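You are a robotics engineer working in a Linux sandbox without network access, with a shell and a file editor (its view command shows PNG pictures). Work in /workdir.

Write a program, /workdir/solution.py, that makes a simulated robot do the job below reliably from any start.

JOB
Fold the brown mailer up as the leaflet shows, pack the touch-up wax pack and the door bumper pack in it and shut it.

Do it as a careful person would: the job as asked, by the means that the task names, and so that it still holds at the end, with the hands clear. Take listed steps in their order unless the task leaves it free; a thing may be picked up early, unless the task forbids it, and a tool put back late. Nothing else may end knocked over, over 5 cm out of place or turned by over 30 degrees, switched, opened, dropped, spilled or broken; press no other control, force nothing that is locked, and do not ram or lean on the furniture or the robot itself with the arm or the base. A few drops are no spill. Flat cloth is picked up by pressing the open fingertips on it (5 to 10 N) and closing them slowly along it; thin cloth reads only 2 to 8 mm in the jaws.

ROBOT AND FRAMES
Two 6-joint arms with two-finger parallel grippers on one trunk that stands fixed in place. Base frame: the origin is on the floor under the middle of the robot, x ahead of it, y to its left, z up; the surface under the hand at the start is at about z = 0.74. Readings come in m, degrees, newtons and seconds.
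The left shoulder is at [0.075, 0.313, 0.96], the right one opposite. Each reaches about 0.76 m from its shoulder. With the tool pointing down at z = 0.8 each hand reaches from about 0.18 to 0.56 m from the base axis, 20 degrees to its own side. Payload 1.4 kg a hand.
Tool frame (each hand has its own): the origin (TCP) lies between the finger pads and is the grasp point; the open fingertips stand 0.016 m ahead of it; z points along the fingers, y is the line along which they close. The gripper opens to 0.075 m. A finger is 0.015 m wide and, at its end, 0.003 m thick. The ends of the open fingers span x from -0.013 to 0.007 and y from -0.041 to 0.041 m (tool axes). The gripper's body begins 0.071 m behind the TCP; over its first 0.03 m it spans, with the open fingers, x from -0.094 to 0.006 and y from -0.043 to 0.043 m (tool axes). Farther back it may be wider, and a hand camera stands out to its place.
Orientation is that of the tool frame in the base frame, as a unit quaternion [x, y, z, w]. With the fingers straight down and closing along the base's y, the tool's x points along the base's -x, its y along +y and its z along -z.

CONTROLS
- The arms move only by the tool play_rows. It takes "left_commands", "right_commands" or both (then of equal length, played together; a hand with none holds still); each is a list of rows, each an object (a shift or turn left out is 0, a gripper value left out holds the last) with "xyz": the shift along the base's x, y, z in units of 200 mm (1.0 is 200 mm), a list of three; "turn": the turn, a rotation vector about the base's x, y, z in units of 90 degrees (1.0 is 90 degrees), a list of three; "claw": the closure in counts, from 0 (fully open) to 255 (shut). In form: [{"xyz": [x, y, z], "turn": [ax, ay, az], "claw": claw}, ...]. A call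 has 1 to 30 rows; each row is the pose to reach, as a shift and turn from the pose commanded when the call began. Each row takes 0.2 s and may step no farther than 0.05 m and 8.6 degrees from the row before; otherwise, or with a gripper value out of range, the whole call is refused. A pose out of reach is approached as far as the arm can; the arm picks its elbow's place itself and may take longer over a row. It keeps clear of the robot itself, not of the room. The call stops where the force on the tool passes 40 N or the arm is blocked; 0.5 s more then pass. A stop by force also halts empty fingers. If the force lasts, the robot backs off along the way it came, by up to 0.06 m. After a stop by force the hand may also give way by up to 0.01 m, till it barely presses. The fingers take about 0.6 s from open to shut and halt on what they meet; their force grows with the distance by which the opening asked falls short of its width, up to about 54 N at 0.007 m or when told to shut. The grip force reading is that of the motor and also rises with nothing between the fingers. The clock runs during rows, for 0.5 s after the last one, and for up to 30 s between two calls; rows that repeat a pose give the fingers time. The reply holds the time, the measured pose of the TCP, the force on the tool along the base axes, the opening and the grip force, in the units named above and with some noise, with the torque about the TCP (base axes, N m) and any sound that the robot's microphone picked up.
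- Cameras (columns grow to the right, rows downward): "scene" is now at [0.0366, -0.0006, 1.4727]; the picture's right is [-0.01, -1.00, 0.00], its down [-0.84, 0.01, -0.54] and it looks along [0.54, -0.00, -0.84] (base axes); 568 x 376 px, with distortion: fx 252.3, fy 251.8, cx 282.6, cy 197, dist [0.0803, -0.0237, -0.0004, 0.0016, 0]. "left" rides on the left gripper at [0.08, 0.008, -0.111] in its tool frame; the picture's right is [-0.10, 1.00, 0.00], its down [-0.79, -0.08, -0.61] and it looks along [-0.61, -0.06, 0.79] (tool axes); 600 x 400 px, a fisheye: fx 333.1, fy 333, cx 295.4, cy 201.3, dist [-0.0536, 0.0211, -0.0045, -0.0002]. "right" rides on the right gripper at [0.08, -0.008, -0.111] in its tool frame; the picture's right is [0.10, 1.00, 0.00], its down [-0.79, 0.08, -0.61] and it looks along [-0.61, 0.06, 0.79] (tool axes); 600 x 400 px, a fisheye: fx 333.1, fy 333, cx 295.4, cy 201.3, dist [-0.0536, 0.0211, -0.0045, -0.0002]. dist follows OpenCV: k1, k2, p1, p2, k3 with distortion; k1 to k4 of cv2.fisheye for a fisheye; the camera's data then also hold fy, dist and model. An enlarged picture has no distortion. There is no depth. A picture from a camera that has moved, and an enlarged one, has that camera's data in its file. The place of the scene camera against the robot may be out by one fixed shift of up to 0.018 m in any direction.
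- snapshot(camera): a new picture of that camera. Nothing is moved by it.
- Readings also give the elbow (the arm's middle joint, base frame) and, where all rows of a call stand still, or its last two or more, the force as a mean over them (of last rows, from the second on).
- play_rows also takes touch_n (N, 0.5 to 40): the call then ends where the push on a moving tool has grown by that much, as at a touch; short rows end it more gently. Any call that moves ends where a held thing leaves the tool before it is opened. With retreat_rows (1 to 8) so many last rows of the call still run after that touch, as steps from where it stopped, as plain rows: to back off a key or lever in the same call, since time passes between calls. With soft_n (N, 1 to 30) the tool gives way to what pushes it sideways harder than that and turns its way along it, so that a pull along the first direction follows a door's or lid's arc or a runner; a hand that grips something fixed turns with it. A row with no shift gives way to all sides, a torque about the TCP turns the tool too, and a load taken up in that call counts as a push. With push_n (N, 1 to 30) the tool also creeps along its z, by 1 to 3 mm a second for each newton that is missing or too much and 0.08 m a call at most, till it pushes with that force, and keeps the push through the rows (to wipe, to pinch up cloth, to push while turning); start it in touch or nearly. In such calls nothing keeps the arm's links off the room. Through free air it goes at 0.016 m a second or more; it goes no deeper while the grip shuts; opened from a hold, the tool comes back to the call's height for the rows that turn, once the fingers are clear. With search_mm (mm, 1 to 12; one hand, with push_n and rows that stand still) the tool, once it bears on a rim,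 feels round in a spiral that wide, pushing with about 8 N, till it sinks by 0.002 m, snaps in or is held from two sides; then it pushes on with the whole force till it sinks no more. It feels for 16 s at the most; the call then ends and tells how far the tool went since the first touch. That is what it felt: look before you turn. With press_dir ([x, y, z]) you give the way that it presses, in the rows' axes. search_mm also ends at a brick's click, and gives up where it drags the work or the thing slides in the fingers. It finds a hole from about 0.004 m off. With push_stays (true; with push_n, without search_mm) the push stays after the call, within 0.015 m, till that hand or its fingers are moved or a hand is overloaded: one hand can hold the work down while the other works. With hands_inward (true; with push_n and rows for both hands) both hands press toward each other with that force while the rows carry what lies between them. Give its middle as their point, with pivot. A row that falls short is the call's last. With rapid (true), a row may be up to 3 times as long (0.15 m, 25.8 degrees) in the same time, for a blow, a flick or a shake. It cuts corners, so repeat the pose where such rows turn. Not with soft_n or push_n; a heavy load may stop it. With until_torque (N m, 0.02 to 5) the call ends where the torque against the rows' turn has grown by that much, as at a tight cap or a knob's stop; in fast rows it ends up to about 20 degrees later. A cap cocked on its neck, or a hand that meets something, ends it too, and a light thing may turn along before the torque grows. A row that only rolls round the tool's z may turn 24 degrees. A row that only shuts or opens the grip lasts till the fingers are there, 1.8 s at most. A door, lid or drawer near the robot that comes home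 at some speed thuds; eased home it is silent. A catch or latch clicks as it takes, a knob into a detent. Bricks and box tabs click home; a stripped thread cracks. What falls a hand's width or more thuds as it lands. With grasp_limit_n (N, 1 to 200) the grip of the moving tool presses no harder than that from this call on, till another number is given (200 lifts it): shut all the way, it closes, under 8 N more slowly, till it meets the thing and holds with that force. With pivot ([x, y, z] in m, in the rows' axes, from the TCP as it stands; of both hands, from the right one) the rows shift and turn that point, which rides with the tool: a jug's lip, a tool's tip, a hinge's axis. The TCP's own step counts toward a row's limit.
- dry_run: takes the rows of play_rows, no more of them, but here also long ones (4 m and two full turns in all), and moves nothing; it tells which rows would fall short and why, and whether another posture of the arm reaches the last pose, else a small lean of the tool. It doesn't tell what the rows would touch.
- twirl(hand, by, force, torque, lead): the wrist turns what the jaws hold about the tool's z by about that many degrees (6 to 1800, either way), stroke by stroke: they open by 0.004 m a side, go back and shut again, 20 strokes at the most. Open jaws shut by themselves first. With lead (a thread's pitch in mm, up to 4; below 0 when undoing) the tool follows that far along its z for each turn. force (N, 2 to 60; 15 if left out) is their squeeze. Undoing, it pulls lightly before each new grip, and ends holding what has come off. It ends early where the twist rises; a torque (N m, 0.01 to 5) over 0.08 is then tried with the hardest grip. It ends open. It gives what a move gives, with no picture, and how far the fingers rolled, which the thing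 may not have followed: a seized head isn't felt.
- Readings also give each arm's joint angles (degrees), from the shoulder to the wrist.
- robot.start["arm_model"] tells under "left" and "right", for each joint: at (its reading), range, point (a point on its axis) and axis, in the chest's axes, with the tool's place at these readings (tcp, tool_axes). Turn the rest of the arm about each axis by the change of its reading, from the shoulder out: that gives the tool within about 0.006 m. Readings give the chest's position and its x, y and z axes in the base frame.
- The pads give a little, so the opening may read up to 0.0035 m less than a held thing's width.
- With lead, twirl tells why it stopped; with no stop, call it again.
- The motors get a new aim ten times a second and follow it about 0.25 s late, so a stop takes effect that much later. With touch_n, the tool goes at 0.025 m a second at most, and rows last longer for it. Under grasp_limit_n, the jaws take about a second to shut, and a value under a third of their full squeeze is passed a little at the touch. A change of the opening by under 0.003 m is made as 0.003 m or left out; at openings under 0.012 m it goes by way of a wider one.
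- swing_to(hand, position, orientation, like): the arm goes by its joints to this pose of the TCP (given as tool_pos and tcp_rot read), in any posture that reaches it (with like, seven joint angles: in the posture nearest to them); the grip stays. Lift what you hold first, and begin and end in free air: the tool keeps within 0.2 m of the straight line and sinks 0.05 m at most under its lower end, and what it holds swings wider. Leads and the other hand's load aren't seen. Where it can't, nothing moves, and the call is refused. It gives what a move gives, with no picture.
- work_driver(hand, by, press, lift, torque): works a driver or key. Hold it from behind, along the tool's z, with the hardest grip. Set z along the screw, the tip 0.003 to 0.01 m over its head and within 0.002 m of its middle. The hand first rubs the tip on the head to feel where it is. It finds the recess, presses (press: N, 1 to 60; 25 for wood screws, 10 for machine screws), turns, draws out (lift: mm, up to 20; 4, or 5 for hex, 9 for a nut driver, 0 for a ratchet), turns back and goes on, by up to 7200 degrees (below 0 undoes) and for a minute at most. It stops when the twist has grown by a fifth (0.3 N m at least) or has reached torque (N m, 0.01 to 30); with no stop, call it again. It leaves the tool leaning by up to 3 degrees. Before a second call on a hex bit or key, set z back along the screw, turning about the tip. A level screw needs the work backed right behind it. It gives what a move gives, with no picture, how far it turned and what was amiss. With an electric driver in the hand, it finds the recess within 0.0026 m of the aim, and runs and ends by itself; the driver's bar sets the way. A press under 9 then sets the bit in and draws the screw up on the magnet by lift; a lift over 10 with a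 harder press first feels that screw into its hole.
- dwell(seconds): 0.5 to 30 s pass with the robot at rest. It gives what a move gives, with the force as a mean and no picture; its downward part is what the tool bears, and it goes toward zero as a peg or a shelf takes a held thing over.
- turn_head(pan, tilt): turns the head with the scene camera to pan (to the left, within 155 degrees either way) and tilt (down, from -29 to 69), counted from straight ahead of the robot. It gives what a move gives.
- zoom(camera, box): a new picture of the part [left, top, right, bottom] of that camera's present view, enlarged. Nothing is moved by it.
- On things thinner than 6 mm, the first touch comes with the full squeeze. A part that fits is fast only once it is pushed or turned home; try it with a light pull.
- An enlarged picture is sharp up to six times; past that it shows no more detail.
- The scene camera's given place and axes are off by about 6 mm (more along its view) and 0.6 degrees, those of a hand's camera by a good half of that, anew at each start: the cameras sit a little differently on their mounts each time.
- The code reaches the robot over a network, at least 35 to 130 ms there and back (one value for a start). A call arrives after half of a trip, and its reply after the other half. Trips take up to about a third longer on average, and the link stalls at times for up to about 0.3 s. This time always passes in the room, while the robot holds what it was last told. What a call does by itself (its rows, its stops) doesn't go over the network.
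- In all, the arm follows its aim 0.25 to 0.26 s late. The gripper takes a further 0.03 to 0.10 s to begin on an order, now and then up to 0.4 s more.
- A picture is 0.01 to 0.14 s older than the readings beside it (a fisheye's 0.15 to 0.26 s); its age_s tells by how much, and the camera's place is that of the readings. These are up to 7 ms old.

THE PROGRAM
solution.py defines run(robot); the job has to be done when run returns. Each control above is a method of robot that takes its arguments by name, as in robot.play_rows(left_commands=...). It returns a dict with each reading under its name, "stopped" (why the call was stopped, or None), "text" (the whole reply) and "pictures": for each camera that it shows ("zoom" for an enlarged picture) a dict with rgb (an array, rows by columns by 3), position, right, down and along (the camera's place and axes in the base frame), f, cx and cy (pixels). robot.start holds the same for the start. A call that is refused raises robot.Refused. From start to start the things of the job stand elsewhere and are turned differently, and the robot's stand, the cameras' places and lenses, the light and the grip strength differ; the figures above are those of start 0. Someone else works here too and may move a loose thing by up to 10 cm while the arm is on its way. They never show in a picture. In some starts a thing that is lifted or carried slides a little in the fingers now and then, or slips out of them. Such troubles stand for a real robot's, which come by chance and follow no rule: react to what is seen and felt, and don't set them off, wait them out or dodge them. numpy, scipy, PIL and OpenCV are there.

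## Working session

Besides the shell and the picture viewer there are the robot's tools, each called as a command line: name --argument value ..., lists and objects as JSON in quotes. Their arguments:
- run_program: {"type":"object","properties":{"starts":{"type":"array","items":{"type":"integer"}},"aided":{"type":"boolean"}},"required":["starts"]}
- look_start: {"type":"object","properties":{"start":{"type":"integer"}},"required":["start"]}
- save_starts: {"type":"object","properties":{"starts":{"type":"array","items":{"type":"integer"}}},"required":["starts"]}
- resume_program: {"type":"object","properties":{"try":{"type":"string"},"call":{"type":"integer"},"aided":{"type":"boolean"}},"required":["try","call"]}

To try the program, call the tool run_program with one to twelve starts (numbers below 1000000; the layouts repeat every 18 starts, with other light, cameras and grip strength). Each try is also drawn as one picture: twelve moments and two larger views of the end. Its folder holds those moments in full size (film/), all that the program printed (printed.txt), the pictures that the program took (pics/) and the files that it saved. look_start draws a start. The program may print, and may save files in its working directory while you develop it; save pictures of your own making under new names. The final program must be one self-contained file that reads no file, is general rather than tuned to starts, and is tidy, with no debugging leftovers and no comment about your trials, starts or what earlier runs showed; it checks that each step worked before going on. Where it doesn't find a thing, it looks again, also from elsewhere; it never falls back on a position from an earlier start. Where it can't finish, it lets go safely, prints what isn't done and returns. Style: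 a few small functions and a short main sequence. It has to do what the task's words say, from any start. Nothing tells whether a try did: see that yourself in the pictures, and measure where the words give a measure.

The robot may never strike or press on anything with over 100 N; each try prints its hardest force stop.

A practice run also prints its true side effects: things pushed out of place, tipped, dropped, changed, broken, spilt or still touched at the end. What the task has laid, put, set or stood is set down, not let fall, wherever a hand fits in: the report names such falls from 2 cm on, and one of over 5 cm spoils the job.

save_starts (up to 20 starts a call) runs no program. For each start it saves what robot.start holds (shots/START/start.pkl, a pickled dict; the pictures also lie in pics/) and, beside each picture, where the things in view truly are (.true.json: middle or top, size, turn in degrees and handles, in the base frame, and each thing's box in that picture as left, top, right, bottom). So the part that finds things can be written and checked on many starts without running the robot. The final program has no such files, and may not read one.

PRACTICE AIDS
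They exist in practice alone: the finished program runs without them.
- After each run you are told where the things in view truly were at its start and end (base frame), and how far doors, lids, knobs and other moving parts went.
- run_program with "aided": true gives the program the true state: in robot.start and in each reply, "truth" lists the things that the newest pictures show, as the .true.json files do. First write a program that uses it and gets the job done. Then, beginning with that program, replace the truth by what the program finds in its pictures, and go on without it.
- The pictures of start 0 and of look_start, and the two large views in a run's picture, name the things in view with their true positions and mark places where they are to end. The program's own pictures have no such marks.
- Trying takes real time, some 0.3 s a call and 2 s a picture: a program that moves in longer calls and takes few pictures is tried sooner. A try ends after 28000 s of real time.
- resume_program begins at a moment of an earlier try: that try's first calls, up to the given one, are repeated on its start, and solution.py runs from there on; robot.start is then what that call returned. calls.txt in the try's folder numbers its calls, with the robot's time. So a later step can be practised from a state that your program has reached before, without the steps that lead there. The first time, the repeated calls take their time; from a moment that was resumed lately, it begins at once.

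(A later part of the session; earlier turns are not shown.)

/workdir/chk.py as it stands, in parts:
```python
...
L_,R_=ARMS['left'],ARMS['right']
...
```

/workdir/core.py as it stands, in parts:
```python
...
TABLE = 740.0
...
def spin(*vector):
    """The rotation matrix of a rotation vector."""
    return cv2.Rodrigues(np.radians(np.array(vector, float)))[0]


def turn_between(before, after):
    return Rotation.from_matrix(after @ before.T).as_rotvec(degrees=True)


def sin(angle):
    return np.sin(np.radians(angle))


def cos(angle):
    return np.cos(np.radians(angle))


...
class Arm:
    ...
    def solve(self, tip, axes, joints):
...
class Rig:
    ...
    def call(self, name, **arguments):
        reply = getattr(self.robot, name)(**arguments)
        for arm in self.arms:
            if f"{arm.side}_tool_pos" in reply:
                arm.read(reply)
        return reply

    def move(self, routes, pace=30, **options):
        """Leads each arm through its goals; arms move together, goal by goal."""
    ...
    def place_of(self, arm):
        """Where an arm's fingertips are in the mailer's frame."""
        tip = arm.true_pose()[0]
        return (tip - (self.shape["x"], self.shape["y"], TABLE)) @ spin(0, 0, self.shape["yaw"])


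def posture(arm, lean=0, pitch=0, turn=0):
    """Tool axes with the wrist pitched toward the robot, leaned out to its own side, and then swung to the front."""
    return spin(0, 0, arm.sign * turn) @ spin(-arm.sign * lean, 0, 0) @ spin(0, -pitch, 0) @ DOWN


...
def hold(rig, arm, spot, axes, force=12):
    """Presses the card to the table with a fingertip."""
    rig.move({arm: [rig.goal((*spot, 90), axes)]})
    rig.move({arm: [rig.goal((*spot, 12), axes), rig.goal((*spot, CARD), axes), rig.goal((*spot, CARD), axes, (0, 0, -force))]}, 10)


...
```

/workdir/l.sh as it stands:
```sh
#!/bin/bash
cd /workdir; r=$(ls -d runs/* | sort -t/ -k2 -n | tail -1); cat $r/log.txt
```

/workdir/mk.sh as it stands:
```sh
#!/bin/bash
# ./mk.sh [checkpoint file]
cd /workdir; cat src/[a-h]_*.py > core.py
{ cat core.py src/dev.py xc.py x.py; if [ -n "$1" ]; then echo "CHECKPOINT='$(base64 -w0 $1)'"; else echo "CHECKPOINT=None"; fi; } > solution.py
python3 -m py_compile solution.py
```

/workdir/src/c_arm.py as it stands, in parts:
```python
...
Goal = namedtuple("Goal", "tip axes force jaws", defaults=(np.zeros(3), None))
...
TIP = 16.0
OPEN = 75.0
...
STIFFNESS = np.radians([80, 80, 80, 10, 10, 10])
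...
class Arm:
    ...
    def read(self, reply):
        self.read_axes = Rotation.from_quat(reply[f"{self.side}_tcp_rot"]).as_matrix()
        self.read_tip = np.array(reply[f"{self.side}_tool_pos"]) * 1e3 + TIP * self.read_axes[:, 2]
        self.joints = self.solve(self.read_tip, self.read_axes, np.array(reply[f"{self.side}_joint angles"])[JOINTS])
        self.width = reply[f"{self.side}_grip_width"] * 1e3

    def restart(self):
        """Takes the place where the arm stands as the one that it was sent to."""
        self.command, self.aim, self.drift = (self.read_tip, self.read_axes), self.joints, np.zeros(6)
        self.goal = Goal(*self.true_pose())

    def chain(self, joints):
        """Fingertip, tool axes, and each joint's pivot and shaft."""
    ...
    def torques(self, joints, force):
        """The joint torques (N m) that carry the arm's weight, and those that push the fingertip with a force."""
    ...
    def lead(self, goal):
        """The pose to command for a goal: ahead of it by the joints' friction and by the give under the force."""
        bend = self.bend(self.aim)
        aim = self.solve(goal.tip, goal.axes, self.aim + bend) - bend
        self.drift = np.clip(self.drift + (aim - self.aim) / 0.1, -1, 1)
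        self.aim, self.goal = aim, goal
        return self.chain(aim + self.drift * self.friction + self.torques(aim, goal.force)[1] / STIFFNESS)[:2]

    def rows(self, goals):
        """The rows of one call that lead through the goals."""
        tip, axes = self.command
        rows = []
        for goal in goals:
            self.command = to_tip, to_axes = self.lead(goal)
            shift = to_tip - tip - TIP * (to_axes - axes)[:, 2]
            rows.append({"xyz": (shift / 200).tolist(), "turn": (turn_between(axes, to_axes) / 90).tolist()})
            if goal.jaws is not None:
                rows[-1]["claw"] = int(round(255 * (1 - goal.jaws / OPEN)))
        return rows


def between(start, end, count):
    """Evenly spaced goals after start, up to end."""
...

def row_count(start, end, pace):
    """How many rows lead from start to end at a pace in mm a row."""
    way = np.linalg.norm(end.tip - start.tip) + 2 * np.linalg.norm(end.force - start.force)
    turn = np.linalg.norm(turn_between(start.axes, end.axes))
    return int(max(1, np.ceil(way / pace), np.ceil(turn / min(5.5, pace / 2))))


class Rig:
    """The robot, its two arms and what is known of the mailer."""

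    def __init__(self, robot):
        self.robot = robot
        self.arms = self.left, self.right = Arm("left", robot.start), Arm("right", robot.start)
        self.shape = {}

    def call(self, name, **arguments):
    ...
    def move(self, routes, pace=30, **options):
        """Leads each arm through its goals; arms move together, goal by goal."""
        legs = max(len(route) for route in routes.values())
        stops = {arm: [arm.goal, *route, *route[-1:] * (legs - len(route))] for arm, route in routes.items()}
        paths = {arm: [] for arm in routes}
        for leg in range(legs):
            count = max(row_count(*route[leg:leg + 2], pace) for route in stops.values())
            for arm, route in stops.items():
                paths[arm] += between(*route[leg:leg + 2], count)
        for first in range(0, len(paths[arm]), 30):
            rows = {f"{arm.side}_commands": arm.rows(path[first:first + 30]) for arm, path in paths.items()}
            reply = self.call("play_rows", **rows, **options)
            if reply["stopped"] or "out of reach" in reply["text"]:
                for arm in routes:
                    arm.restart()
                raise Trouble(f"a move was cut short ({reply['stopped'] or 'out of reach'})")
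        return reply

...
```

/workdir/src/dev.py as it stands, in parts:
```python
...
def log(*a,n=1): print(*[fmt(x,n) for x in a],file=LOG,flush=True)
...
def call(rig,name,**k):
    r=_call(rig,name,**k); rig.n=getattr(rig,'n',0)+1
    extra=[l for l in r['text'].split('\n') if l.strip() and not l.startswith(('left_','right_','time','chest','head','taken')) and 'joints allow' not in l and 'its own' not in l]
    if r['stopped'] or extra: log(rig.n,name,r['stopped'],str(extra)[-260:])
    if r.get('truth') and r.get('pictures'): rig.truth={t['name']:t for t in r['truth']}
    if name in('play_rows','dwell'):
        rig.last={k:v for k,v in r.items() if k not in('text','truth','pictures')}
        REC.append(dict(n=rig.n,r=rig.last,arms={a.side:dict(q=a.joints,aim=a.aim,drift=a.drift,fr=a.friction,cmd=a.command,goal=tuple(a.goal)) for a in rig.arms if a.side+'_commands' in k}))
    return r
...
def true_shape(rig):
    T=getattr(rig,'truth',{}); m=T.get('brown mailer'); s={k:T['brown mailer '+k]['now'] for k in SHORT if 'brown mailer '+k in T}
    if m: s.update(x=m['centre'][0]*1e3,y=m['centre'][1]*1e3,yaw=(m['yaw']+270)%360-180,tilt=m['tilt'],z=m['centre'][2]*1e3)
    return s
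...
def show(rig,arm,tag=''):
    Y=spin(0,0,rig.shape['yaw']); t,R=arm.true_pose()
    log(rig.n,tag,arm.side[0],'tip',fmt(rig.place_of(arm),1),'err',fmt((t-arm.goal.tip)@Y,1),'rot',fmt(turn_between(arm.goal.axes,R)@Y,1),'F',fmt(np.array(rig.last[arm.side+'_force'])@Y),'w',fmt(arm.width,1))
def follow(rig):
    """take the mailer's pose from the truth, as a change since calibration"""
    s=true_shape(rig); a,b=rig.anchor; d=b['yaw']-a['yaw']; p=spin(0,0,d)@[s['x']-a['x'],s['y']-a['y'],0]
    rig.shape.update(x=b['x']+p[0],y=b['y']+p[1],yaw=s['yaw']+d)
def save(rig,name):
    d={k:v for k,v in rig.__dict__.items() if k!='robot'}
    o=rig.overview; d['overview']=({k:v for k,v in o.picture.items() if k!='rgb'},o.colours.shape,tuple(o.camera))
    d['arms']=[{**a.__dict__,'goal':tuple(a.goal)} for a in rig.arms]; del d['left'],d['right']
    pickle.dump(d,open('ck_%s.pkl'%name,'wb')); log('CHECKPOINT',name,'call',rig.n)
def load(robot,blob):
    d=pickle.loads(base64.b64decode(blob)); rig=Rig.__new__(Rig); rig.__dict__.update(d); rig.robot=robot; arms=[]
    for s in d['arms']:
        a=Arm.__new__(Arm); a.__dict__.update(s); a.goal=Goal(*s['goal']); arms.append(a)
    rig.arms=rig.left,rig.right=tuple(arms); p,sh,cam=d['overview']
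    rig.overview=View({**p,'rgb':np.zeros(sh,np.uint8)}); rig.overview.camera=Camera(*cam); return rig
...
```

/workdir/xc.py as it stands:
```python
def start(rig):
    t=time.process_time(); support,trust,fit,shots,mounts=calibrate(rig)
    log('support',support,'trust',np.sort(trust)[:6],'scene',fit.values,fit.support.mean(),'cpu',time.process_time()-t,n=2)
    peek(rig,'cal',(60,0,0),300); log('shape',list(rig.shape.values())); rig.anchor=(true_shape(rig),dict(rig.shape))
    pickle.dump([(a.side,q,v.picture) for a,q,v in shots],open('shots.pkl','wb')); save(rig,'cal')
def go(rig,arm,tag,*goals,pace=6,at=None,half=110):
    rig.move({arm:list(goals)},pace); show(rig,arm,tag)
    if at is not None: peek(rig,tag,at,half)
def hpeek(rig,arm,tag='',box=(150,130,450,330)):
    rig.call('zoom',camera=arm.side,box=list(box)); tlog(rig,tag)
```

```bash
cd /workdir; cat > x.py <<'EOF'
def trial(rig,arm,tag,edge,width,name,lean,lean2,pitch,F,pace=4,turn=0,hold=0):
    G=rig.goal; inn=np.array([0,-arm.sign,0.]); up=np.array([0,0,1.]); edge=np.array([*edge,0.])
    def g(p,l,f=(0,0,0)): return G(p,posture(arm,l,pitch,turn),f,0)
    rig.move({arm:[g(edge-10*inn+40*up,lean)]})
    rig.move({arm:[g(edge-10*inn+10*up,lean),g(edge-10*inn,lean,-3*up)]},8)
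    z=rig.place_of(arm)[2]
    rig.move({arm:[g(edge-2*inn+z*up,lean,F*inn-3*up)]},4); c=rig.place_of(arm); c[0]=edge[0]
    log(tag,'lean',lean,lean2,'pitch',pitch,'F',F,'z',z,'c',c-edge)
    for part in (5,10,20),(30,),(45,),(60,):
        rig.move({arm:[g(c+width*((1-cos(a))*inn+sin(a)*up),lean+(lean2-lean)*a/60,F*inn) for a in part]},pace)
        p=rig.place_of(arm); rig.call('zoom',camera=arm.side,box=[150,130,450,330]); h=p-(c+width*inn)
        log('   ',part[-1],'r',np.hypot(*h[1:]),'a',np.degrees(np.arctan2(h[2],-h@inn)),'ang',true_shape(rig).get(name,'?'),'F',rig.last[arm.side+'_force'])
    rig.move({arm:[g(edge-12*inn+45*up,lean)]},20); rig.call('zoom',camera=arm.side,box=[0,0,600,400]); log('   rest',true_shape(rig).get(name,'?'))
    if true_shape(rig).get(name,9)>2:
        rig.move({arm:[g(edge+75*up,lean),g(edge+50*inn+75*up,lean),g(edge+50*inn+45*up,lean),g(edge+25*inn+25*up,lean),g(edge+12*inn+3*up,lean,-4*up)]},12); rig.call('dwell',seconds=8)
        rig.move({arm:[g(edge+45*up,lean)]},12); rig.call('zoom',camera=arm.side,box=[0,0,600,400]); log('   rest',true_shape(rig).get(name,'?'))
    follow(rig)
def experiment(rig):
    L,R=rig.arms
    hold(rig,L,(88,50),posture(L,20,10,0),15); show(rig,L,'hold')
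    for a in (5,5,0,5),(5,30,0,5):
        trial(rig,R,'ear',(83,-142.3),52,'right back ear',*a)
    trial(rig,R,'wing',(186,-135.7),53.4,'right lid wing',5,40,15,5)
EOF
./mk.sh runs/013_start11/ck_slid.pkl
```

```text
(no output)
```

resume_program --try "013_start11" --call 70 --aided true

```text
start 11: the program ran to its end; ended at 167 s after 49 calls; force stops 0; side effects: care box back is still touched; picture: runs/017_start11/film.png
truly, at the start (base frame, m): brown mailer middle [0.404, -0.057, 0.741], turned -54.0 degrees; touch-up wax pack middle [0.473, 0.249, 0.749], turned 162.0 degrees; brown mailer inside top [0.407, -0.055, 0.743], turned -54.0 degrees; door bumper pack middle [0.513, -0.408, 0.749], turned 157.0 degrees; black bar pull middle [0.531, 0.65, 0.825], turned -95.0 degrees; cabinet hinge carton middle [0.37, 0.73, 0.832], turned 180.0 degrees; brown mailer right front ear middle [0.402, -0.201, 0.741], turned to -0.0 degrees (shut 90.0, open 0.0); brown mailer left lid wing middle [0.482, 0.131, 0.741], turned to 0.0 degrees (shut 90.0, open 0.0); brown mailer left inner wall middle [0.289, 0.099, 0.741], turned to 0.0 degrees (shut 90.0, open 0.0)
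truly, at the end (base frame, m): brown mailer middle [0.404, 0.009, 0.742], turned -85.0 degrees; touch-up wax pack middle [0.473, 0.249, 0.749], turned 162.0 degrees; brown mailer inside top [0.408, 0.009, 0.743], turned -85.0 degrees; door bumper pack middle [0.513, -0.408, 0.749], turned 157.0 degrees; brown mailer back wall middle [0.492, 0.017, 0.741], turned to -0.0 degrees (shut 90.0, open 0.0); brown mailer left back ear middle [0.48, 0.131, 0.742], turned to 0.0 degrees (shut 90.0, open 0.0); brown mailer right lid wing middle [0.588, -0.08, 0.742], turned to 1.1 degrees (shut 90.0, open 0.0); brown mailer right back ear middle [0.501, -0.097, 0.747], turned to 13.3 degrees (shut 90.0, open 0.0); brown mailer left lid wing middle [0.568, 0.13, 0.742], turned to 0.0 degrees (shut 90.0, open 0.0); brown mailer lid middle [0.578, 0.025, 0.741], turned to 0.0 degrees (shut 90.0, open 0.0); brown mailer left outer wall middle [0.392, 0.133, 0.742], turned to 0.0 degrees (shut 90.0, open 0.0); brown mailer left wall top middle [0.389, 0.168, 0.742], turned to -0.1 degrees (shut 90.0, open 0.0); brown mailer left inner wall middle [0.386, 0.202, 0.742], turned to 0.1 degrees (shut 90.0, open 0.0); brown mailer right wall top middle [0.419, -0.15, 0.742], turned to -0.0 degrees (shut 90.0, open 0.0); brown mailer right outer wall middle [0.416, -0.116, 0.742], turned to 0.0 degrees (shut 90.0, open 0.0); brown mailer right inner wall middle [0.422, -0.185, 0.742], turned to 0.0 degrees (shut 90.0, open 0.0)
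truly, parts that move: brown mailer right front ear turns from 90 (shut) to 0 (open) degrees: -0 at the start, -0 to -0 on the way, 0 at the end; brown mailer left lid wing turns from 90 (shut) to 0 (open) degrees: 0 at the start, 0 to 0 on the way, 0 at the end; brown mailer left inner wall turns from 90 (shut) to 0 (open) degrees: 0 at the start, 0 to 0.1 on the way, 0.1 at the end; brown mailer right inner wall turns from 90 (shut) to 0 (open) degrees: 0 at the start, 0 to 0 on the way, 0 at the end; brown mailer right wall top turns from 90 (shut) to 0 (open) degrees: -0 at the start, -0 to -0 on the way, -0 at the end; brown mailer left wall top turns from 90 (shut) to 0 (open) degrees: -0.1 at the start, -0.1 to -0.1 on the way, -0.1 at the end; brown mailer left front ear turns from 90 (shut) to 0 (open) degrees: 0 at the start, 0 to 0 on the way, 0 at the end; brown mailer right outer wall turns from 90 (shut) to 0 (open) degrees: -0 at the start, -0 to -0 on the way, 0 at the end
```

```bash
cd /workdir; ./l.sh; python3 tools.py last 6 300 1:
```

```text
72 hold l tip 85.2 52.7 1.4 err -2.8 2.7 -1.4 rot 0.7 0.4 0.1 F -4 3 16 w 0.0
ear lean 5 5 pitch 0 F 5 z -1.4 c 0.0 3.2 -1.0
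    20 r 52.0 a 15.4 ang 12.5 F 3.5 -5.7 -2.2
    30 r 52.4 a 26.6 ang 23.8 F 0.4 -5.2 -1.9
    45 r 53.5 a 53.8 ang 52.2 F 0.5 -5.2 1.2
    60 r 53.4 a 79.6 ang 81.2 F -7.2 -4.8 2.2
   rest 38.8
   rest 12.8
ear lean 5 30 pitch 0 F 5 z -1.6 c 0.0 3.4 -0.5
    20 r 48.1 a 25.2 ang 35.9 F 4.4 -2.3 0.8
    30 r 41.8 a 46.8 ang 57.7 F 9.5 1.3 -1.0
    45 r 41.3 a 66.8 ang 74.1 F 9.8 1.1 -2.2
    60 r 46.3 a 80.1 ang 87.2 F 6.7 0.9 -1.9
   rest 42.3
   rest 13.3
wing lean 5 40 pitch 15 F 5 z -1.1 c 0.0 5.1 -0.9
    20 r 31.2 a 39.6 ang 1.1 F 14.8 3.7 -2.0
    30 r 33.1 a 64.8 ang 1.1 F 7.7 2.2 -1.2
    45 r 43.1 a 77.6 ang 1.1 F 4.6 0.3 -1.2
    60 r 50.4 a 90.9 ang 1.1 F 0.2 0.1 -1.1
   rest 1.1
runs/017_start11 17
```

View /workdir/tmp/a.png

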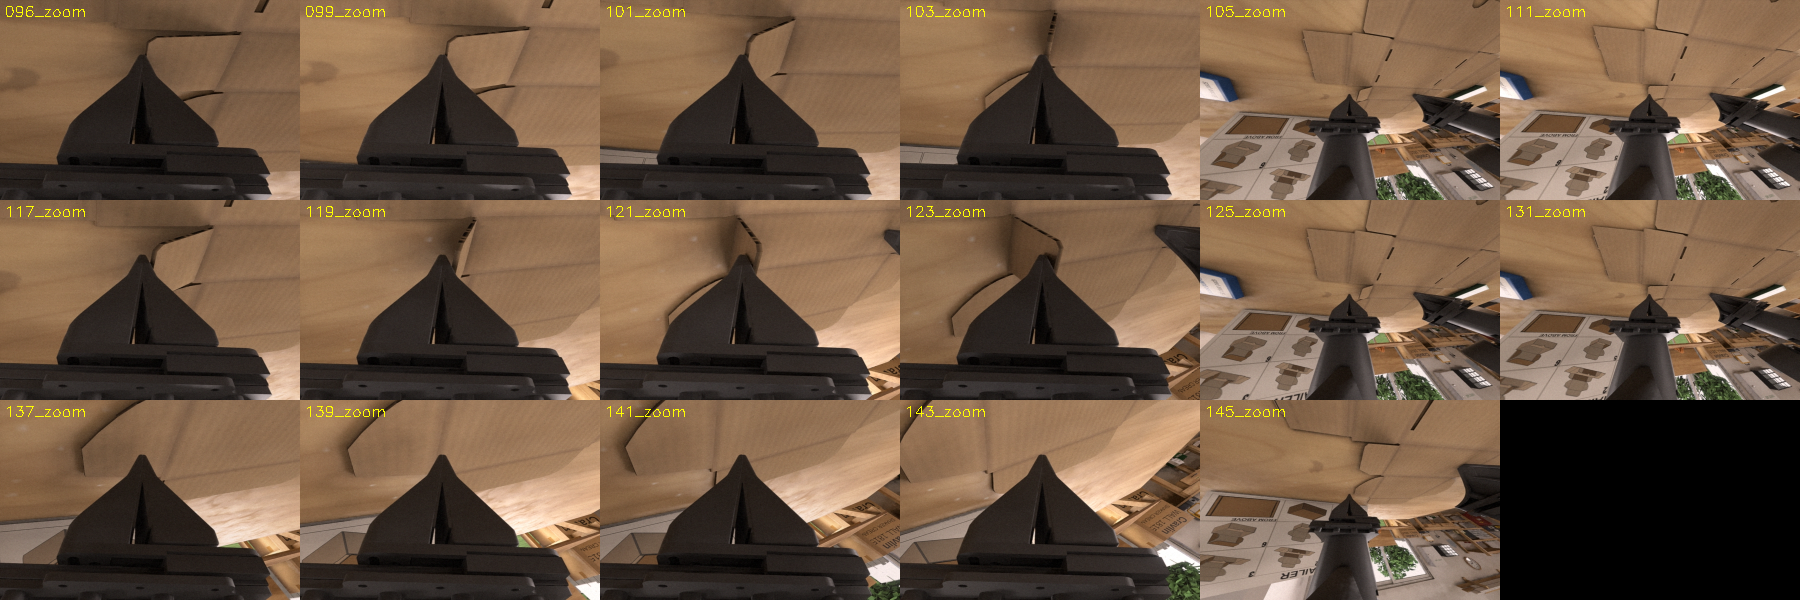

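```bash
cd /workdir; cat > x.py <<'EOF'
def trial(rig,arm,tag,edge,width,name,lean,pitch,F,turn=0,pace=4):
    G=rig.goal; inn=np.array([0,-arm.sign,0.]); up=np.array([0,0,1.]); edge=np.array([*edge,0.]); nrm=spin(0,0,arm.sign*turn)@inn
    def g(p,f=(0,0,0)): return G(p,posture(arm,lean,pitch,turn),f,0)
    rig.move({arm:[g(edge-10*nrm+40*up)]})
    rig.move({arm:[g(edge-10*nrm+10*up),g(edge-10*nrm,-3*up)]},8)
    z=rig.place_of(arm)[2]
    rig.move({arm:[g(edge-2*nrm+z*up,F*nrm-3*up)]},4); c=rig.place_of(arm)
    log(tag,'lean',lean,'pitch',pitch,'turn',turn,'F',F,'z',z,'c',c-edge)
    for part in (3,6),(9,),(12,),(15,):
        rig.move({arm:[g(c+width*((1-cos(a))*inn+sin(a)*up),F*nrm) for a in part]},pace)
        p=rig.place_of(arm); rig.call('zoom',camera=arm.side,box=[225,170,375,270]); h=p-(c+width*inn); s=true_shape(rig)
        log('   ',part[-1],p-c,'a',np.degrees(np.arctan2(h[2],-h@inn)),'ang',s.get(name,'?'),s.get('lid'),s.get('back wall'),'F',rig.last[arm.side+'_force'])
    rig.move({arm:[g(edge-12*nrm+25*up)]},20); rig.call('zoom',camera=arm.side,box=[0,0,600,400]); log('   rest',true_shape(rig).get(name,'?'))
    follow(rig)
def experiment(rig):
    L,R=rig.arms
    hold(rig,L,(88,50),posture(L,20,10,0),15); show(rig,L,'hold')
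    trial(rig,R,'wing',(186,-135.7),53.4,'right lid wing',5,15,4)
    trial(rig,R,'wing',(180,-135.7),53.4,'right lid wing',5,5,4)
    trial(rig,R,'slant',(157,-128.2),46,'right lid wing',5,0,4,35)
EOF
./mk.sh runs/013_start11/ck_slid.pkl
```

```text
(no output)
```

resume_program --try "013_start11" --call 70 --aided true

```text
start 11: the program ran to its end; ended at 109 s after 16 calls; force stops 0; side effects: care box back is still touched; picture: runs/018_start11/film.png
truly, at the start (base frame, m): brown mailer middle [0.404, -0.057, 0.741], turned -54.0 degrees; touch-up wax pack middle [0.473, 0.249, 0.749], turned 162.0 degrees; brown mailer inside top [0.407, -0.055, 0.743], turned -54.0 degrees; door bumper pack middle [0.513, -0.408, 0.749], turned 157.0 degrees; black bar pull middle [0.531, 0.65, 0.825], turned -95.0 degrees; cabinet hinge carton middle [0.37, 0.73, 0.832], turned 180.0 degrees; brown mailer right front ear middle [0.402, -0.201, 0.741], turned to -0.0 degrees (shut 90.0, open 0.0); brown mailer left lid wing middle [0.482, 0.131, 0.741], turned to 0.0 degrees (shut 90.0, open 0.0); brown mailer left inner wall middle [0.289, 0.099, 0.741], turned to 0.0 degrees (shut 90.0, open 0.0)
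truly, at the end (base frame, m): brown mailer middle [0.403, 0.009, 0.742], turned -85.0 degrees; touch-up wax pack middle [0.473, 0.249, 0.749], turned 162.0 degrees; brown mailer inside top [0.407, 0.01, 0.743], turned -85.0 degrees; door bumper pack middle [0.513, -0.408, 0.749], turned 157.0 degrees; brown mailer left back ear middle [0.48, 0.131, 0.742], turned to 0.0 degrees (shut 90.0, open 0.0); brown mailer back wall middle [0.491, 0.016, 0.741], turned to -0.0 degrees (shut 90.0, open 0.0); brown mailer right lid wing middle [0.586, -0.082, 0.742], turned to 0.5 degrees (shut 90.0, open 0.0); brown mailer left lid wing middle [0.569, 0.128, 0.742], turned to 0.0 degrees (shut 90.0, open 0.0); brown mailer right back ear middle [0.499, -0.098, 0.742], turned to 0.0 degrees (shut 90.0, open 0.0); brown mailer lid middle [0.577, 0.023, 0.742], turned to 0.1 degrees (shut 90.0, open 0.0); brown mailer left outer wall middle [0.393, 0.134, 0.742], turned to 0.0 degrees (shut 90.0, open 0.0); brown mailer left wall top middle [0.39, 0.169, 0.742], turned to -0.1 degrees (shut 90.0, open 0.0); brown mailer left inner wall middle [0.387, 0.203, 0.742], turned to 0.1 degrees (shut 90.0, open 0.0); brown mailer tuck flap middle [0.659, 0.03, 0.742], turned to -0.0 degrees (shut 90.0, open 0.0); brown mailer right wall top middle [0.416, -0.15, 0.742], turned to -0.0 degrees (shut 90.0, open 0.0); brown mailer right outer wall middle [0.413, -0.115, 0.742], turned to 0.0 degrees (shut 90.0, open 0.0)
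truly, parts that move: brown mailer right front ear turns from 90 (shut) to 0 (open) degrees: -0 at the start, -0 to -0 on the way, 0 at the end; brown mailer left lid wing turns from 90 (shut) to 0 (open) degrees: 0 at the start, 0 to 0 on the way, 0 at the end; brown mailer left inner wall turns from 90 (shut) to 0 (open) degrees: 0 at the start, 0 to 0.1 on the way, 0.1 at the end; brown mailer right inner wall turns from 90 (shut) to 0 (open) degrees: 0 at the start, 0 to 0 on the way, 0 at the end; brown mailer right wall top turns from 90 (shut) to 0 (open) degrees: -0 at the start, -0 to -0 on the way, -0 at the end; brown mailer left wall top turns from 90 (shut) to 0 (open) degrees: -0.1 at the start, -0.1 to -0.1 on the way, -0.1 at the end; brown mailer left front ear turns from 90 (shut) to 0 (open) degrees: 0 at the start, 0 to 0 on the way, 0 at the end; brown mailer right outer wall turns from 90 (shut) to 0 (open) degrees: -0 at the start, -0 to -0 on the way, 0 at the end
```

```bash
cd /workdir; ./l.sh; python3 tools.py last 5 330 1:
```

```text
72 hold l tip 85.5 53.4 1.5 err -2.5 3.4 -1.3 rot 0.7 0.2 0.3 F -0 1 16 w 0.0
wing lean 5 pitch 15 turn 0 F 4 z -1.4 c -5.5 4.7 -0.6
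    6 -1.2 0.2 3.6 a 3.8 ang 0.8 0.0 -0.0 F 5.8 -2.7 -2.3
    9 -0.5 0.5 4.4 a 4.8 ang 1.6 0.0 -0.0 F 5.9 -2.3 -1.2
    12 -0.6 0.6 5.0 a 5.4 ang 2.1 0.0 -0.0 F 1.2 -3.7 -1.9
    15 -0.1 1.5 9.2 a 10.0 ang 6.6 0.0 -0.0 F 0.0 -4.8 -4.1
   rest 0.5
^^^^^^^^^^^^^^^^^^^^^^^^^^^^^^^^^^^^^^^^^
  File "solution.py", line 787, in trial
    rig.move({arm:[g(edge-10*nrm+40*up)]})
    ~~~~~~~~^^^^^^^^^^^^^^^^^^^^^^^^^^^^^^
  File "solution.py", line 445, in move
    reply = self.call("play_rows", **rows, **options)
  File "solution.py", line 732, in call
    r=_call(rig,name,**k); rig.n=getattr(rig,'n',0)+1
  File "solution.py", line 428, in call
    reply = getattr(self.robot, name)(**arguments)
           ~~~~~~~~~~~~^^
Refused: row 1 steps farther than a row can; nothing moved

runs/018_start11 5
```

View /workdir/tmp/a.png

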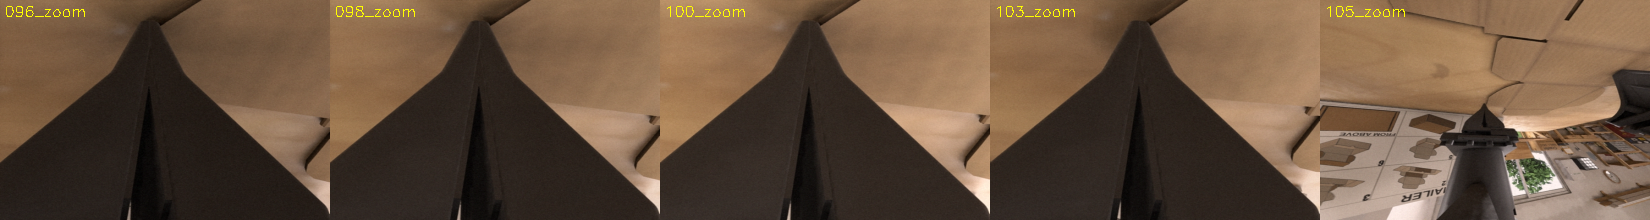

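```bash
cd /workdir; python3 - <<'EOF'
import re
s=open('src/c_arm.py').read()
s=s.replace('''        self.command, self.aim, self.drift = (self.read_tip, self.read_axes), self.joints, np.zeros(6)''','''        self.command, self.aim, self.drift = Goal(self.read_tip, self.read_axes), self.joints, np.zeros(6)''')
s=s.replace('''        return self.chain(aim + self.drift * self.friction + self.torques(aim, goal.force)[1] / STIFFNESS)[:2]

    def rows(self, goals):
        """The rows of one call that lead through the goals."""
        tip, axes = self.command
        rows = []
        for goal in goals:
            self.command = to_tip, to_axes = self.lead(goal)
            shift = to_tip - tip - TIP * (to_axes - axes)[:, 2]
            rows.append({"xyz": (shift / 200).tolist(), "turn": (turn_between(axes, to_axes) / 90).tolist()})
            if goal.jaws is not None:
                rows[-1]["claw"] = int(round(255 * (1 - goal.jaws / OPEN)))
        return rows
''','''        ahead = aim + self.drift * self.friction + self.torques(aim, goal.force)[1] / STIFFNESS
        return Goal(*self.chain(ahead)[:2], jaws=goal.jaws)

    def rows(self, commands):
        """The rows of one call that leads through the commanded poses."""
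        (tip, axes, *_), self.command = self.command, commands[-1]
        rows = []
        for command in commands:
            shift = command.tip - tip - TIP * (command.axes - axes)[:, 2]
            rows.append({"xyz": (shift / 200).tolist(), "turn": (turn_between(axes, command.axes) / 90).tolist()})
            if command.jaws is not None:
                rows[-1]["claw"] = int(round(255 * (1 - command.jaws / OPEN)))
        return rows
''')
a=s.index('def row_count'); b=s.index('class Rig')
s=s[:a]+'''def in_step(routes, pace, swing):
    """Goals along the arms' routes, as many for each, at most pace (mm) and swing (degrees) apart."""
    def rows_needed(start, end):
        way = np.linalg.norm(end.tip - start.tip) + 2 * np.linalg.norm(end.force - start.force)
        return int(np.ceil(max(1, way / pace, np.linalg.norm(turn_between(start.axes, end.axes)) / swing)))
    paths = {arm: [] for arm in routes}
    for leg in range(1, max(map(len, routes.values()))):
        ends = {arm: (route[min(leg, len(route)) - 1], route[min(leg, len(route) - 1)]) for arm, route in routes.items()}
        count = max(rows_needed(*pair) for pair in ends.values())
        for arm, pair in ends.items():
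            paths[arm] += between(*pair, count)
    return paths


'''+s[b:]
a=s.index('        legs = max(len(route)'); b=s.index('            reply = self.call("play_rows"')
s=s[:a]+'''        paths = in_step({arm: [arm.goal, *route] for arm, route in routes.items()}, pace, min(5.5, pace / 2))
        paths = in_step({arm: [arm.command, *map(arm.lead, path)] for arm, path in paths.items()}, 45, 8)
        for first in range(0, max(map(len, paths.values())), 30):
            rows = {f"{arm.side}_commands": arm.rows(path[first:first + 30]) for arm, path in paths.items()}
'''+s[b:]
open('src/c_arm.py','w').write(s)
s=open('src/dev.py').read()
s=s.replace("cmd=a.command,","cmd=tuple(a.command)[:2],").replace("'goal':tuple(a.goal)}","'goal':tuple(a.goal),'command':tuple(a.command)}").replace("a.goal=Goal(*s['goal']);","a.goal=Goal(*s['goal']); a.command=Goal(*s['command']);")
open('src/dev.py','w').write(s)
EOF
cat > x.py <<'EOF'
def trial(rig,arm,tag,edge,width,name,lean,pitch,F,turn=0,pace=4):
    G=rig.goal; inn=np.array([0,-arm.sign,0.]); up=np.array([0,0,1.]); edge=np.array([*edge,0.]); nrm=spin(0,0,arm.sign*turn)@inn
    def g(p,f=(0,0,0)): return G(p,posture(arm,lean,pitch,turn),f,0)
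    rig.move({arm:[g(edge-10*nrm+40*up)]})
    rig.move({arm:[g(edge-10*nrm+10*up),g(edge-10*nrm,-3*up)]},8)
    z=rig.place_of(arm)[2]
    rig.move({arm:[g(edge-2*nrm+z*up,F*nrm-3*up)]},4); c=rig.place_of(arm)
    log(tag,'lean',lean,'pitch',pitch,'turn',turn,'F',F,'z',z,'c',c-edge)
    for part in (3,6,9),(14,),(19,),(24,):
        rig.move({arm:[g(c+width*((1-cos(a))*inn+sin(a)*up),F*nrm) for a in part]},pace)
        p=rig.place_of(arm); rig.call('zoom',camera=arm.side,box=[225,140,375,240]); h=p-(c+width*inn); s=true_shape(rig)
        log('   ',part[-1],p-c,'ang',s.get(name,'?'),s.get('lid'),s.get('back wall'),'slip',(p-c)[2]-width*sin(s.get(name,0)),'F',rig.last[arm.side+'_force'])
    rig.move({arm:[g(edge-12*nrm+25*up)]},20)
    rig.move({arm:[g(edge+40*up),g(edge+15*inn+35*up),g(edge+12*inn+3*up,-4*up)]},12); rig.call('dwell',seconds=5); rig.move({arm:[g(edge+45*up)]},12)
    rig.call('zoom',camera=arm.side,box=[0,0,600,400]); log('   rest',true_shape(rig).get(name,'?'))
    follow(rig)
def experiment(rig):
    L,R=rig.arms
    hold(rig,L,(88,50),posture(L,20,10,0),18); show(rig,L,'hold')
    trial(rig,R,'wing',(188,-135.7),53.4,'right lid wing',5,15,5)
    trial(rig,R,'wing',(188,-135.7),53.4,'right lid wing',0,15,8)
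    trial(rig,R,'slant',(159,-129.6),47,'right lid wing',0,0,7,35)
    trial(rig,R,'wing',(183,-135.7),53.4,'right lid wing',0,5,7)
EOF
./mk.sh runs/013_start11/ck_slid.pkl
```

```text
(no output)
```

resume_program --try "013_start11" --call 70 --aided true

```text
start 11: the program ran to its end; ended at 122 s after 20 calls; force stops 1, the hardest at 40 N; side effects: care box back is still touched; picture: runs/019_start11/film.png
truly, at the start (base frame, m): brown mailer middle [0.404, -0.057, 0.741], turned -54.0 degrees; touch-up wax pack middle [0.473, 0.249, 0.749], turned 162.0 degrees; brown mailer inside top [0.407, -0.055, 0.743], turned -54.0 degrees; door bumper pack middle [0.513, -0.408, 0.749], turned 157.0 degrees; black bar pull middle [0.531, 0.65, 0.825], turned -95.0 degrees; cabinet hinge carton middle [0.37, 0.73, 0.832], turned 180.0 degrees; brown mailer right front ear middle [0.402, -0.201, 0.741], turned to -0.0 degrees (shut 90.0, open 0.0); brown mailer left lid wing middle [0.482, 0.131, 0.741], turned to 0.0 degrees (shut 90.0, open 0.0); brown mailer left inner wall middle [0.289, 0.099, 0.741], turned to 0.0 degrees (shut 90.0, open 0.0)
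truly, at the end (base frame, m): brown mailer middle [0.404, 0.008, 0.741], turned -85.0 degrees; touch-up wax pack middle [0.473, 0.249, 0.749], turned 162.0 degrees; brown mailer inside top [0.408, 0.009, 0.743], turned -85.0 degrees; door bumper pack middle [0.513, -0.408, 0.749], turned 157.0 degrees; brown mailer back wall middle [0.491, 0.016, 0.741], turned to -0.0 degrees (shut 90.0, open 0.0); brown mailer left back ear middle [0.48, 0.13, 0.742], turned to 0.0 degrees (shut 90.0, open 0.0); brown mailer right back ear middle [0.5, -0.099, 0.742], turned to 0.0 degrees (shut 90.0, open 0.0); brown mailer right lid wing middle [0.587, -0.081, 0.742], turned to 0.0 degrees (shut 90.0, open 0.0); brown mailer left lid wing middle [0.569, 0.128, 0.742], turned to 0.0 degrees (shut 90.0, open 0.0); brown mailer lid middle [0.577, 0.023, 0.742], turned to 0.0 degrees (shut 90.0, open 0.0); brown mailer left outer wall middle [0.393, 0.133, 0.742], turned to 0.0 degrees (shut 90.0, open 0.0); brown mailer right wall top middle [0.417, -0.151, 0.742], turned to -0.0 degrees (shut 90.0, open 0.0); brown mailer left wall top middle [0.39, 0.168, 0.742], turned to -0.1 degrees (shut 90.0, open 0.0); brown mailer right inner wall middle [0.42, -0.185, 0.742], turned to 0.0 degrees (shut 90.0, open 0.0); brown mailer right outer wall middle [0.414, -0.116, 0.742], turned to 0.0 degrees (shut 90.0, open 0.0); brown mailer left inner wall middle [0.387, 0.202, 0.742], turned to 0.1 degrees (shut 90.0, open 0.0)
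truly, parts that move: brown mailer right front ear turns from 90 (shut) to 0 (open) degrees: -0 at the start, -0 to -0 on the way, 0 at the end; brown mailer left lid wing turns from 90 (shut) to 0 (open) degrees: 0 at the start, 0 to 0 on the way, 0 at the end; brown mailer left inner wall turns from 90 (shut) to 0 (open) degrees: 0 at the start, 0 to 0.1 on the way, 0.1 at the end; brown mailer right inner wall turns from 90 (shut) to 0 (open) degrees: 0 at the start, 0 to 0 on the way, 0 at the end; brown mailer right wall top turns from 90 (shut) to 0 (open) degrees: -0 at the start, -0 to -0 on the way, -0 at the end; brown mailer left wall top turns from 90 (shut) to 0 (open) degrees: -0.1 at the start, -0.1 to -0.1 on the way, -0.1 at the end; brown mailer left front ear turns from 90 (shut) to 0 (open) degrees: 0 at the start, 0 to 0 on the way, 0 at the end; brown mailer right outer wall turns from 90 (shut) to 0 (open) degrees: -0 at the start, -0 to -0 on the way, 0 at the end
```

```bash
cd /workdir; ./l.sh; python3 tools.py last 5 330 1:
```

```text
72 hold l tip 85.2 54.0 0.9 err -2.8 4.0 -1.9 rot 0.7 0.2 0.1 F -2 2 19 w 0.0
wing lean 5 pitch 15 turn 0 F 5 z -1.7 c -4.9 5.8 -0.8
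    9 1.0 2.0 9.4 ang 0.6 0.0 0.0 slip 8.8 F -6.2 -8.4 -0.7
    14 -4.1 35.4 12.3 ang 0.6 0.0 0.0 slip 11.8 F 0.7 0.6 -2.1
    19 1.3 38.2 23.5 ang 0.6 0.0 0.0 slip 22.9 F 1.1 0.5 -0.4
    24 3.1 39.4 31.5 ang 0.6 0.0 0.0 slip 31.0 F 7.2 1.2 -1.0
   rest 0.0
90 play_rows stopped in row 2 (right hand): the force on the tool passed its limit at 40 N (the readings are from after the stop); the commanded pose is now the measured one ['stops so far: 1, the hardest at 40 N', 'stopped in row 2 (right hand): the force on the tool passed its limit at 40 N (the readings are from after the stop); the commanded pose is now the measured one']
       ~~~~~~~~~~^^^^^
  File "solution.py", line 806, in experiment
    trial(rig,R,'wing',(188,-135.7),53.4,'right lid wing',0,15,8)
    ~~~~~^^^^^^^^^^^^^^^^^^^^^^^^^^^^^^^^^^^^^^^^^^^^^^^^^^^^^^^^
  File "solution.py", line 790, in trial
    rig.move({arm:[g(edge-10*nrm+10*up),g(edge-10*nrm,-3*up)]},8)
    ~~~~~~~~^^^^^^^^^^^^^^^^^^^^^^^^^^^^^^^^^^^^^^^^^^^^^^^^^^^^^
  File "solution.py", line 451, in move
    raise Trouble(f"a move was cut short ({reply['stopped'] or 'out of reach'})")
<run_path>.Trouble: a move was cut short (stopped in row 2 (right hand): the force on the tool passed its limit at 40 N (the readings are from after the stop); the commanded pose is now the measured one)

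runs/019_start11 5
```

```bash
cd /workdir
cat > d2.py <<'EOF'
from chk import *
for x in 392,370:
  for p in (0,15),(8,15),(8,20),(8,25),(8,30):
    R=posture(R_,*p); q=R_.solve(np.array([x+188,-115,TABLE]),R,R_.home); print(x,p,q.round())
EOF
python3 d2.py
cat > x.py <<'EOF'
def trial(rig,arm,tag,edge,width,name,lean,pitch,F,jaws=40,turn=0,pace=4):
    G=rig.goal; inn=np.array([0,-arm.sign,0.]); up=np.array([0,0,1.]); edge=np.array([*edge,0.]); nrm=spin(0,0,arm.sign*turn)@inn
    ax=posture(arm,lean,pitch,turn); off=ax[:,1]*np.sign(ax[:,1]@inn)*jaws/2
    def g(p,f=(0,0,0)): return G(p+off,ax,f,jaws)
    rig.move({arm:[g(edge-8*nrm+40*up)]})
    rig.move({arm:[g(edge-8*nrm+10*up),g(edge-8*nrm,-3*up)]},8)
    z=(rig.place_of(arm)-off)[2]
    rig.move({arm:[g(edge+z*up,F*nrm-3*up)]},4); c=rig.place_of(arm)-off
    log(tag,'lean',lean,'pitch',pitch,'turn',turn,'F',F,'z',z,'c',c-edge)
    for part in (3,6,9),(14,),(19,),(24,):
        rig.move({arm:[g(c+width*((1-cos(a))*inn+sin(a)*up),F*nrm) for a in part]},pace)
        rig.call('zoom',camera=arm.side,box=[150,130,450,330]); p=rig.place_of(arm)-off; s=true_shape(rig)
        log('   ',part[-1],p-c,'ang',s.get(name,'?'),s.get('lid'),s.get('back wall'),'slip',(p-c)[2]-width*sin(s.get(name,0)),'F',rig.last[arm.side+'_force'])
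    rig.move({arm:[g(edge-12*nrm+25*up)]},20)
    rig.move({arm:[g(edge+40*up),g(edge+15*inn+35*up),g(edge+12*inn+3*up,-4*up)]},12); rig.call('dwell',seconds=5); rig.move({arm:[g(edge+45*up)]},12)
    rig.call('zoom',camera=arm.side,box=[0,0,600,400]); log('   rest',true_shape(rig).get(name,'?'))
    follow(rig)
def experiment(rig):
    L,R=rig.arms
    hold(rig,L,(88,50),posture(L,20,10,0),18); show(rig,L,'hold')
    trial(rig,R,'wing',(188,-135.7),53.4,'right lid wing',8,25,4)
    trial(rig,R,'wing',(188,-135.7),53.4,'right lid wing',8,25,7)
    trial(rig,R,'wing',(188,-135.7),53.4,'right lid wing',16,25,5)
EOF
./mk.sh runs/013_start11/ck_slid.pkl
```

```text
392 (0, 15) [20. 78. 30. 58. 95. 19.]
392 (8, 15) [17. 71. 43. 49. 87. 19.]
392 (8, 20) [18. 64. 58. 36. 89. 19.]
392 (8, 25) [18. 59. 69. 25. 91. 20.]
392 (8, 30) [19. 56. 78. 15. 93. 20.]
370 (0, 15) [21. 68. 50. 48. 95. 20.]
370 (8, 15) [18. 64. 58. 41. 87. 19.]
370 (8, 20) [18. 59. 69. 31. 89. 20.]
370 (8, 25) [19. 55. 79. 21. 91. 21.]
370 (8, 30) [20. 52. 87. 11. 93. 21.]
```

resume_program --try "013_start11" --call 70 --aided true

```text
start 11: the program ran to its end; ended at 161 s after 50 calls; force stops 0; side effects: care box back is still touched; picture: runs/020_start11/film.png
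truly, at the start (base frame, m): brown mailer middle [0.404, -0.057, 0.741], turned -54.0 degrees; touch-up wax pack middle [0.473, 0.249, 0.749], turned 162.0 degrees; brown mailer inside top [0.407, -0.055, 0.743], turned -54.0 degrees; door bumper pack middle [0.513, -0.408, 0.749], turned 157.0 degrees; black bar pull middle [0.531, 0.65, 0.825], turned -95.0 degrees; cabinet hinge carton middle [0.37, 0.73, 0.832], turned 180.0 degrees; brown mailer right front ear middle [0.402, -0.201, 0.741], turned to -0.0 degrees (shut 90.0, open 0.0); brown mailer left lid wing middle [0.482, 0.131, 0.741], turned to 0.0 degrees (shut 90.0, open 0.0); brown mailer left inner wall middle [0.289, 0.099, 0.741], turned to 0.0 degrees (shut 90.0, open 0.0)
truly, at the end (base frame, m): brown mailer middle [0.407, 0.007, 0.742], turned -82.0 degrees; touch-up wax pack middle [0.473, 0.249, 0.749], turned 162.0 degrees; brown mailer inside top [0.411, 0.008, 0.743], turned -82.0 degrees; door bumper pack middle [0.513, -0.408, 0.749], turned 157.0 degrees; brown mailer right lid wing middle [0.594, -0.074, 0.743], turned to 2.8 degrees (shut 90.0, open 0.0); brown mailer back wall middle [0.495, 0.019, 0.741], turned to -0.0 degrees (shut 90.0, open 0.0); brown mailer left back ear middle [0.478, 0.133, 0.742], turned to 0.0 degrees (shut 90.0, open 0.0); brown mailer left lid wing middle [0.567, 0.135, 0.742], turned to 0.0 degrees (shut 90.0, open 0.0); brown mailer right back ear middle [0.508, -0.095, 0.742], turned to 0.0 degrees (shut 90.0, open 0.0); brown mailer lid middle [0.58, 0.03, 0.741], turned to 0.0 degrees (shut 90.0, open 0.0); brown mailer left outer wall middle [0.391, 0.131, 0.742], turned to 0.0 degrees (shut 90.0, open 0.0); brown mailer left wall top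 middle [0.386, 0.166, 0.742], turned to -0.1 degrees (shut 90.0, open 0.0); brown mailer tuck flap middle [0.662, 0.041, 0.742], turned to -0.0 degrees (shut 90.0, open 0.0); brown mailer left inner wall middle [0.382, 0.2, 0.742], turned to 0.1 degrees (shut 90.0, open 0.0); brown mailer left front ear middle [0.306, 0.11, 0.742], turned to 0.0 degrees (shut 90.0, open 0.0); brown mailer front wall middle [0.32, -0.004, 0.742], turned to 0.0 degrees (shut 90.0, open 0.0)
truly, parts that move: brown mailer right front ear turns from 90 (shut) to 0 (open) degrees: -0 at the start, -0 to -0 on the way, 0 at the end; brown mailer left lid wing turns from 90 (shut) to 0 (open) degrees: 0 at the start, 0 to 0 on the way, 0 at the end; brown mailer left inner wall turns from 90 (shut) to 0 (open) degrees: 0 at the start, 0 to 0.1 on the way, 0.1 at the end; brown mailer right inner wall turns from 90 (shut) to 0 (open) degrees: 0 at the start, 0 to 0 on the way, 0 at the end; brown mailer right wall top turns from 90 (shut) to 0 (open) degrees: -0 at the start, -0 to -0 on the way, -0 at the end; brown mailer left wall top turns from 90 (shut) to 0 (open) degrees: -0.1 at the start, -0.1 to -0.1 on the way, -0.1 at the end; brown mailer left front ear turns from 90 (shut) to 0 (open) degrees: 0 at the start, 0 to 0 on the way, 0 at the end; brown mailer right outer wall turns from 90 (shut) to 0 (open) degrees: -0 at the start, -0 to -0 on the way, 0 at the end
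```

```bash
cd /workdir; ./l.sh; python3 tools.py last 5 330 1:
```

```text
72 hold l tip 85.2 53.6 0.8 err -2.8 3.6 -2.0 rot 0.7 0.3 0.1 F 2 -0 21 w 0.0
wing lean 8 pitch 25 turn 0 F 4 z 0.1 c -6.3 5.3 1.3
    9 0.4 0.5 3.9 ang 0.9 0.0 -0.0 slip 3.0 F -0.2 -5.6 -1.6
    14 0.4 0.7 6.4 ang 3.6 0.0 -0.0 slip 3.1 F 1.2 -4.0 -2.3
    19 0.6 1.5 10.6 ang 7.5 0.2 -0.0 slip 3.6 F 0.0 -4.9 -4.1
    24 0.7 1.9 13.4 ang 10.9 0.7 -0.0 slip 3.3 F 1.0 -4.8 -2.9
   rest 0.0
wing lean 8 pitch 25 turn 0 F 7 z 0.1 c -5.8 8.1 1.9
    9 3.3 2.7 5.2 ang 2.2 0.1 -0.0 slip 3.2 F 2.5 -7.1 -3.1
    14 5.5 4.6 9.4 ang 7.1 0.2 -0.0 slip 2.8 F -1.4 -8.5 -1.6
    19 7.1 6.6 15.1 ang 13.0 0.2 -0.0 slip 3.1 F 1.7 -6.7 -2.8
    24 8.6 9.0 20.5 ang 18.7 0.3 -0.0 slip 3.4 F 2.2 -6.4 -2.8
   rest 3.0
wing lean 16 pitch 25 turn 0 F 5 z -0.2 c -5.4 5.0 0.7
    9 1.0 0.7 4.4 ang 3.3 0.0 0.0 slip 1.4 F 7.5 -3.7 -2.7
    14 1.6 1.6 8.4 ang 7.7 0.0 -0.0 slip 1.3 F 2.2 -5.2 -1.7
    19 1.9 2.5 12.7 ang 12.6 0.0 -0.0 slip 1.1 F -3.2 -7.2 -1.4
    24 2.4 3.5 16.4 ang 16.2 0.0 -0.0 slip 1.5 F 1.5 -6.0 -2.5
   rest 2.8
runs/020_start11 15
```

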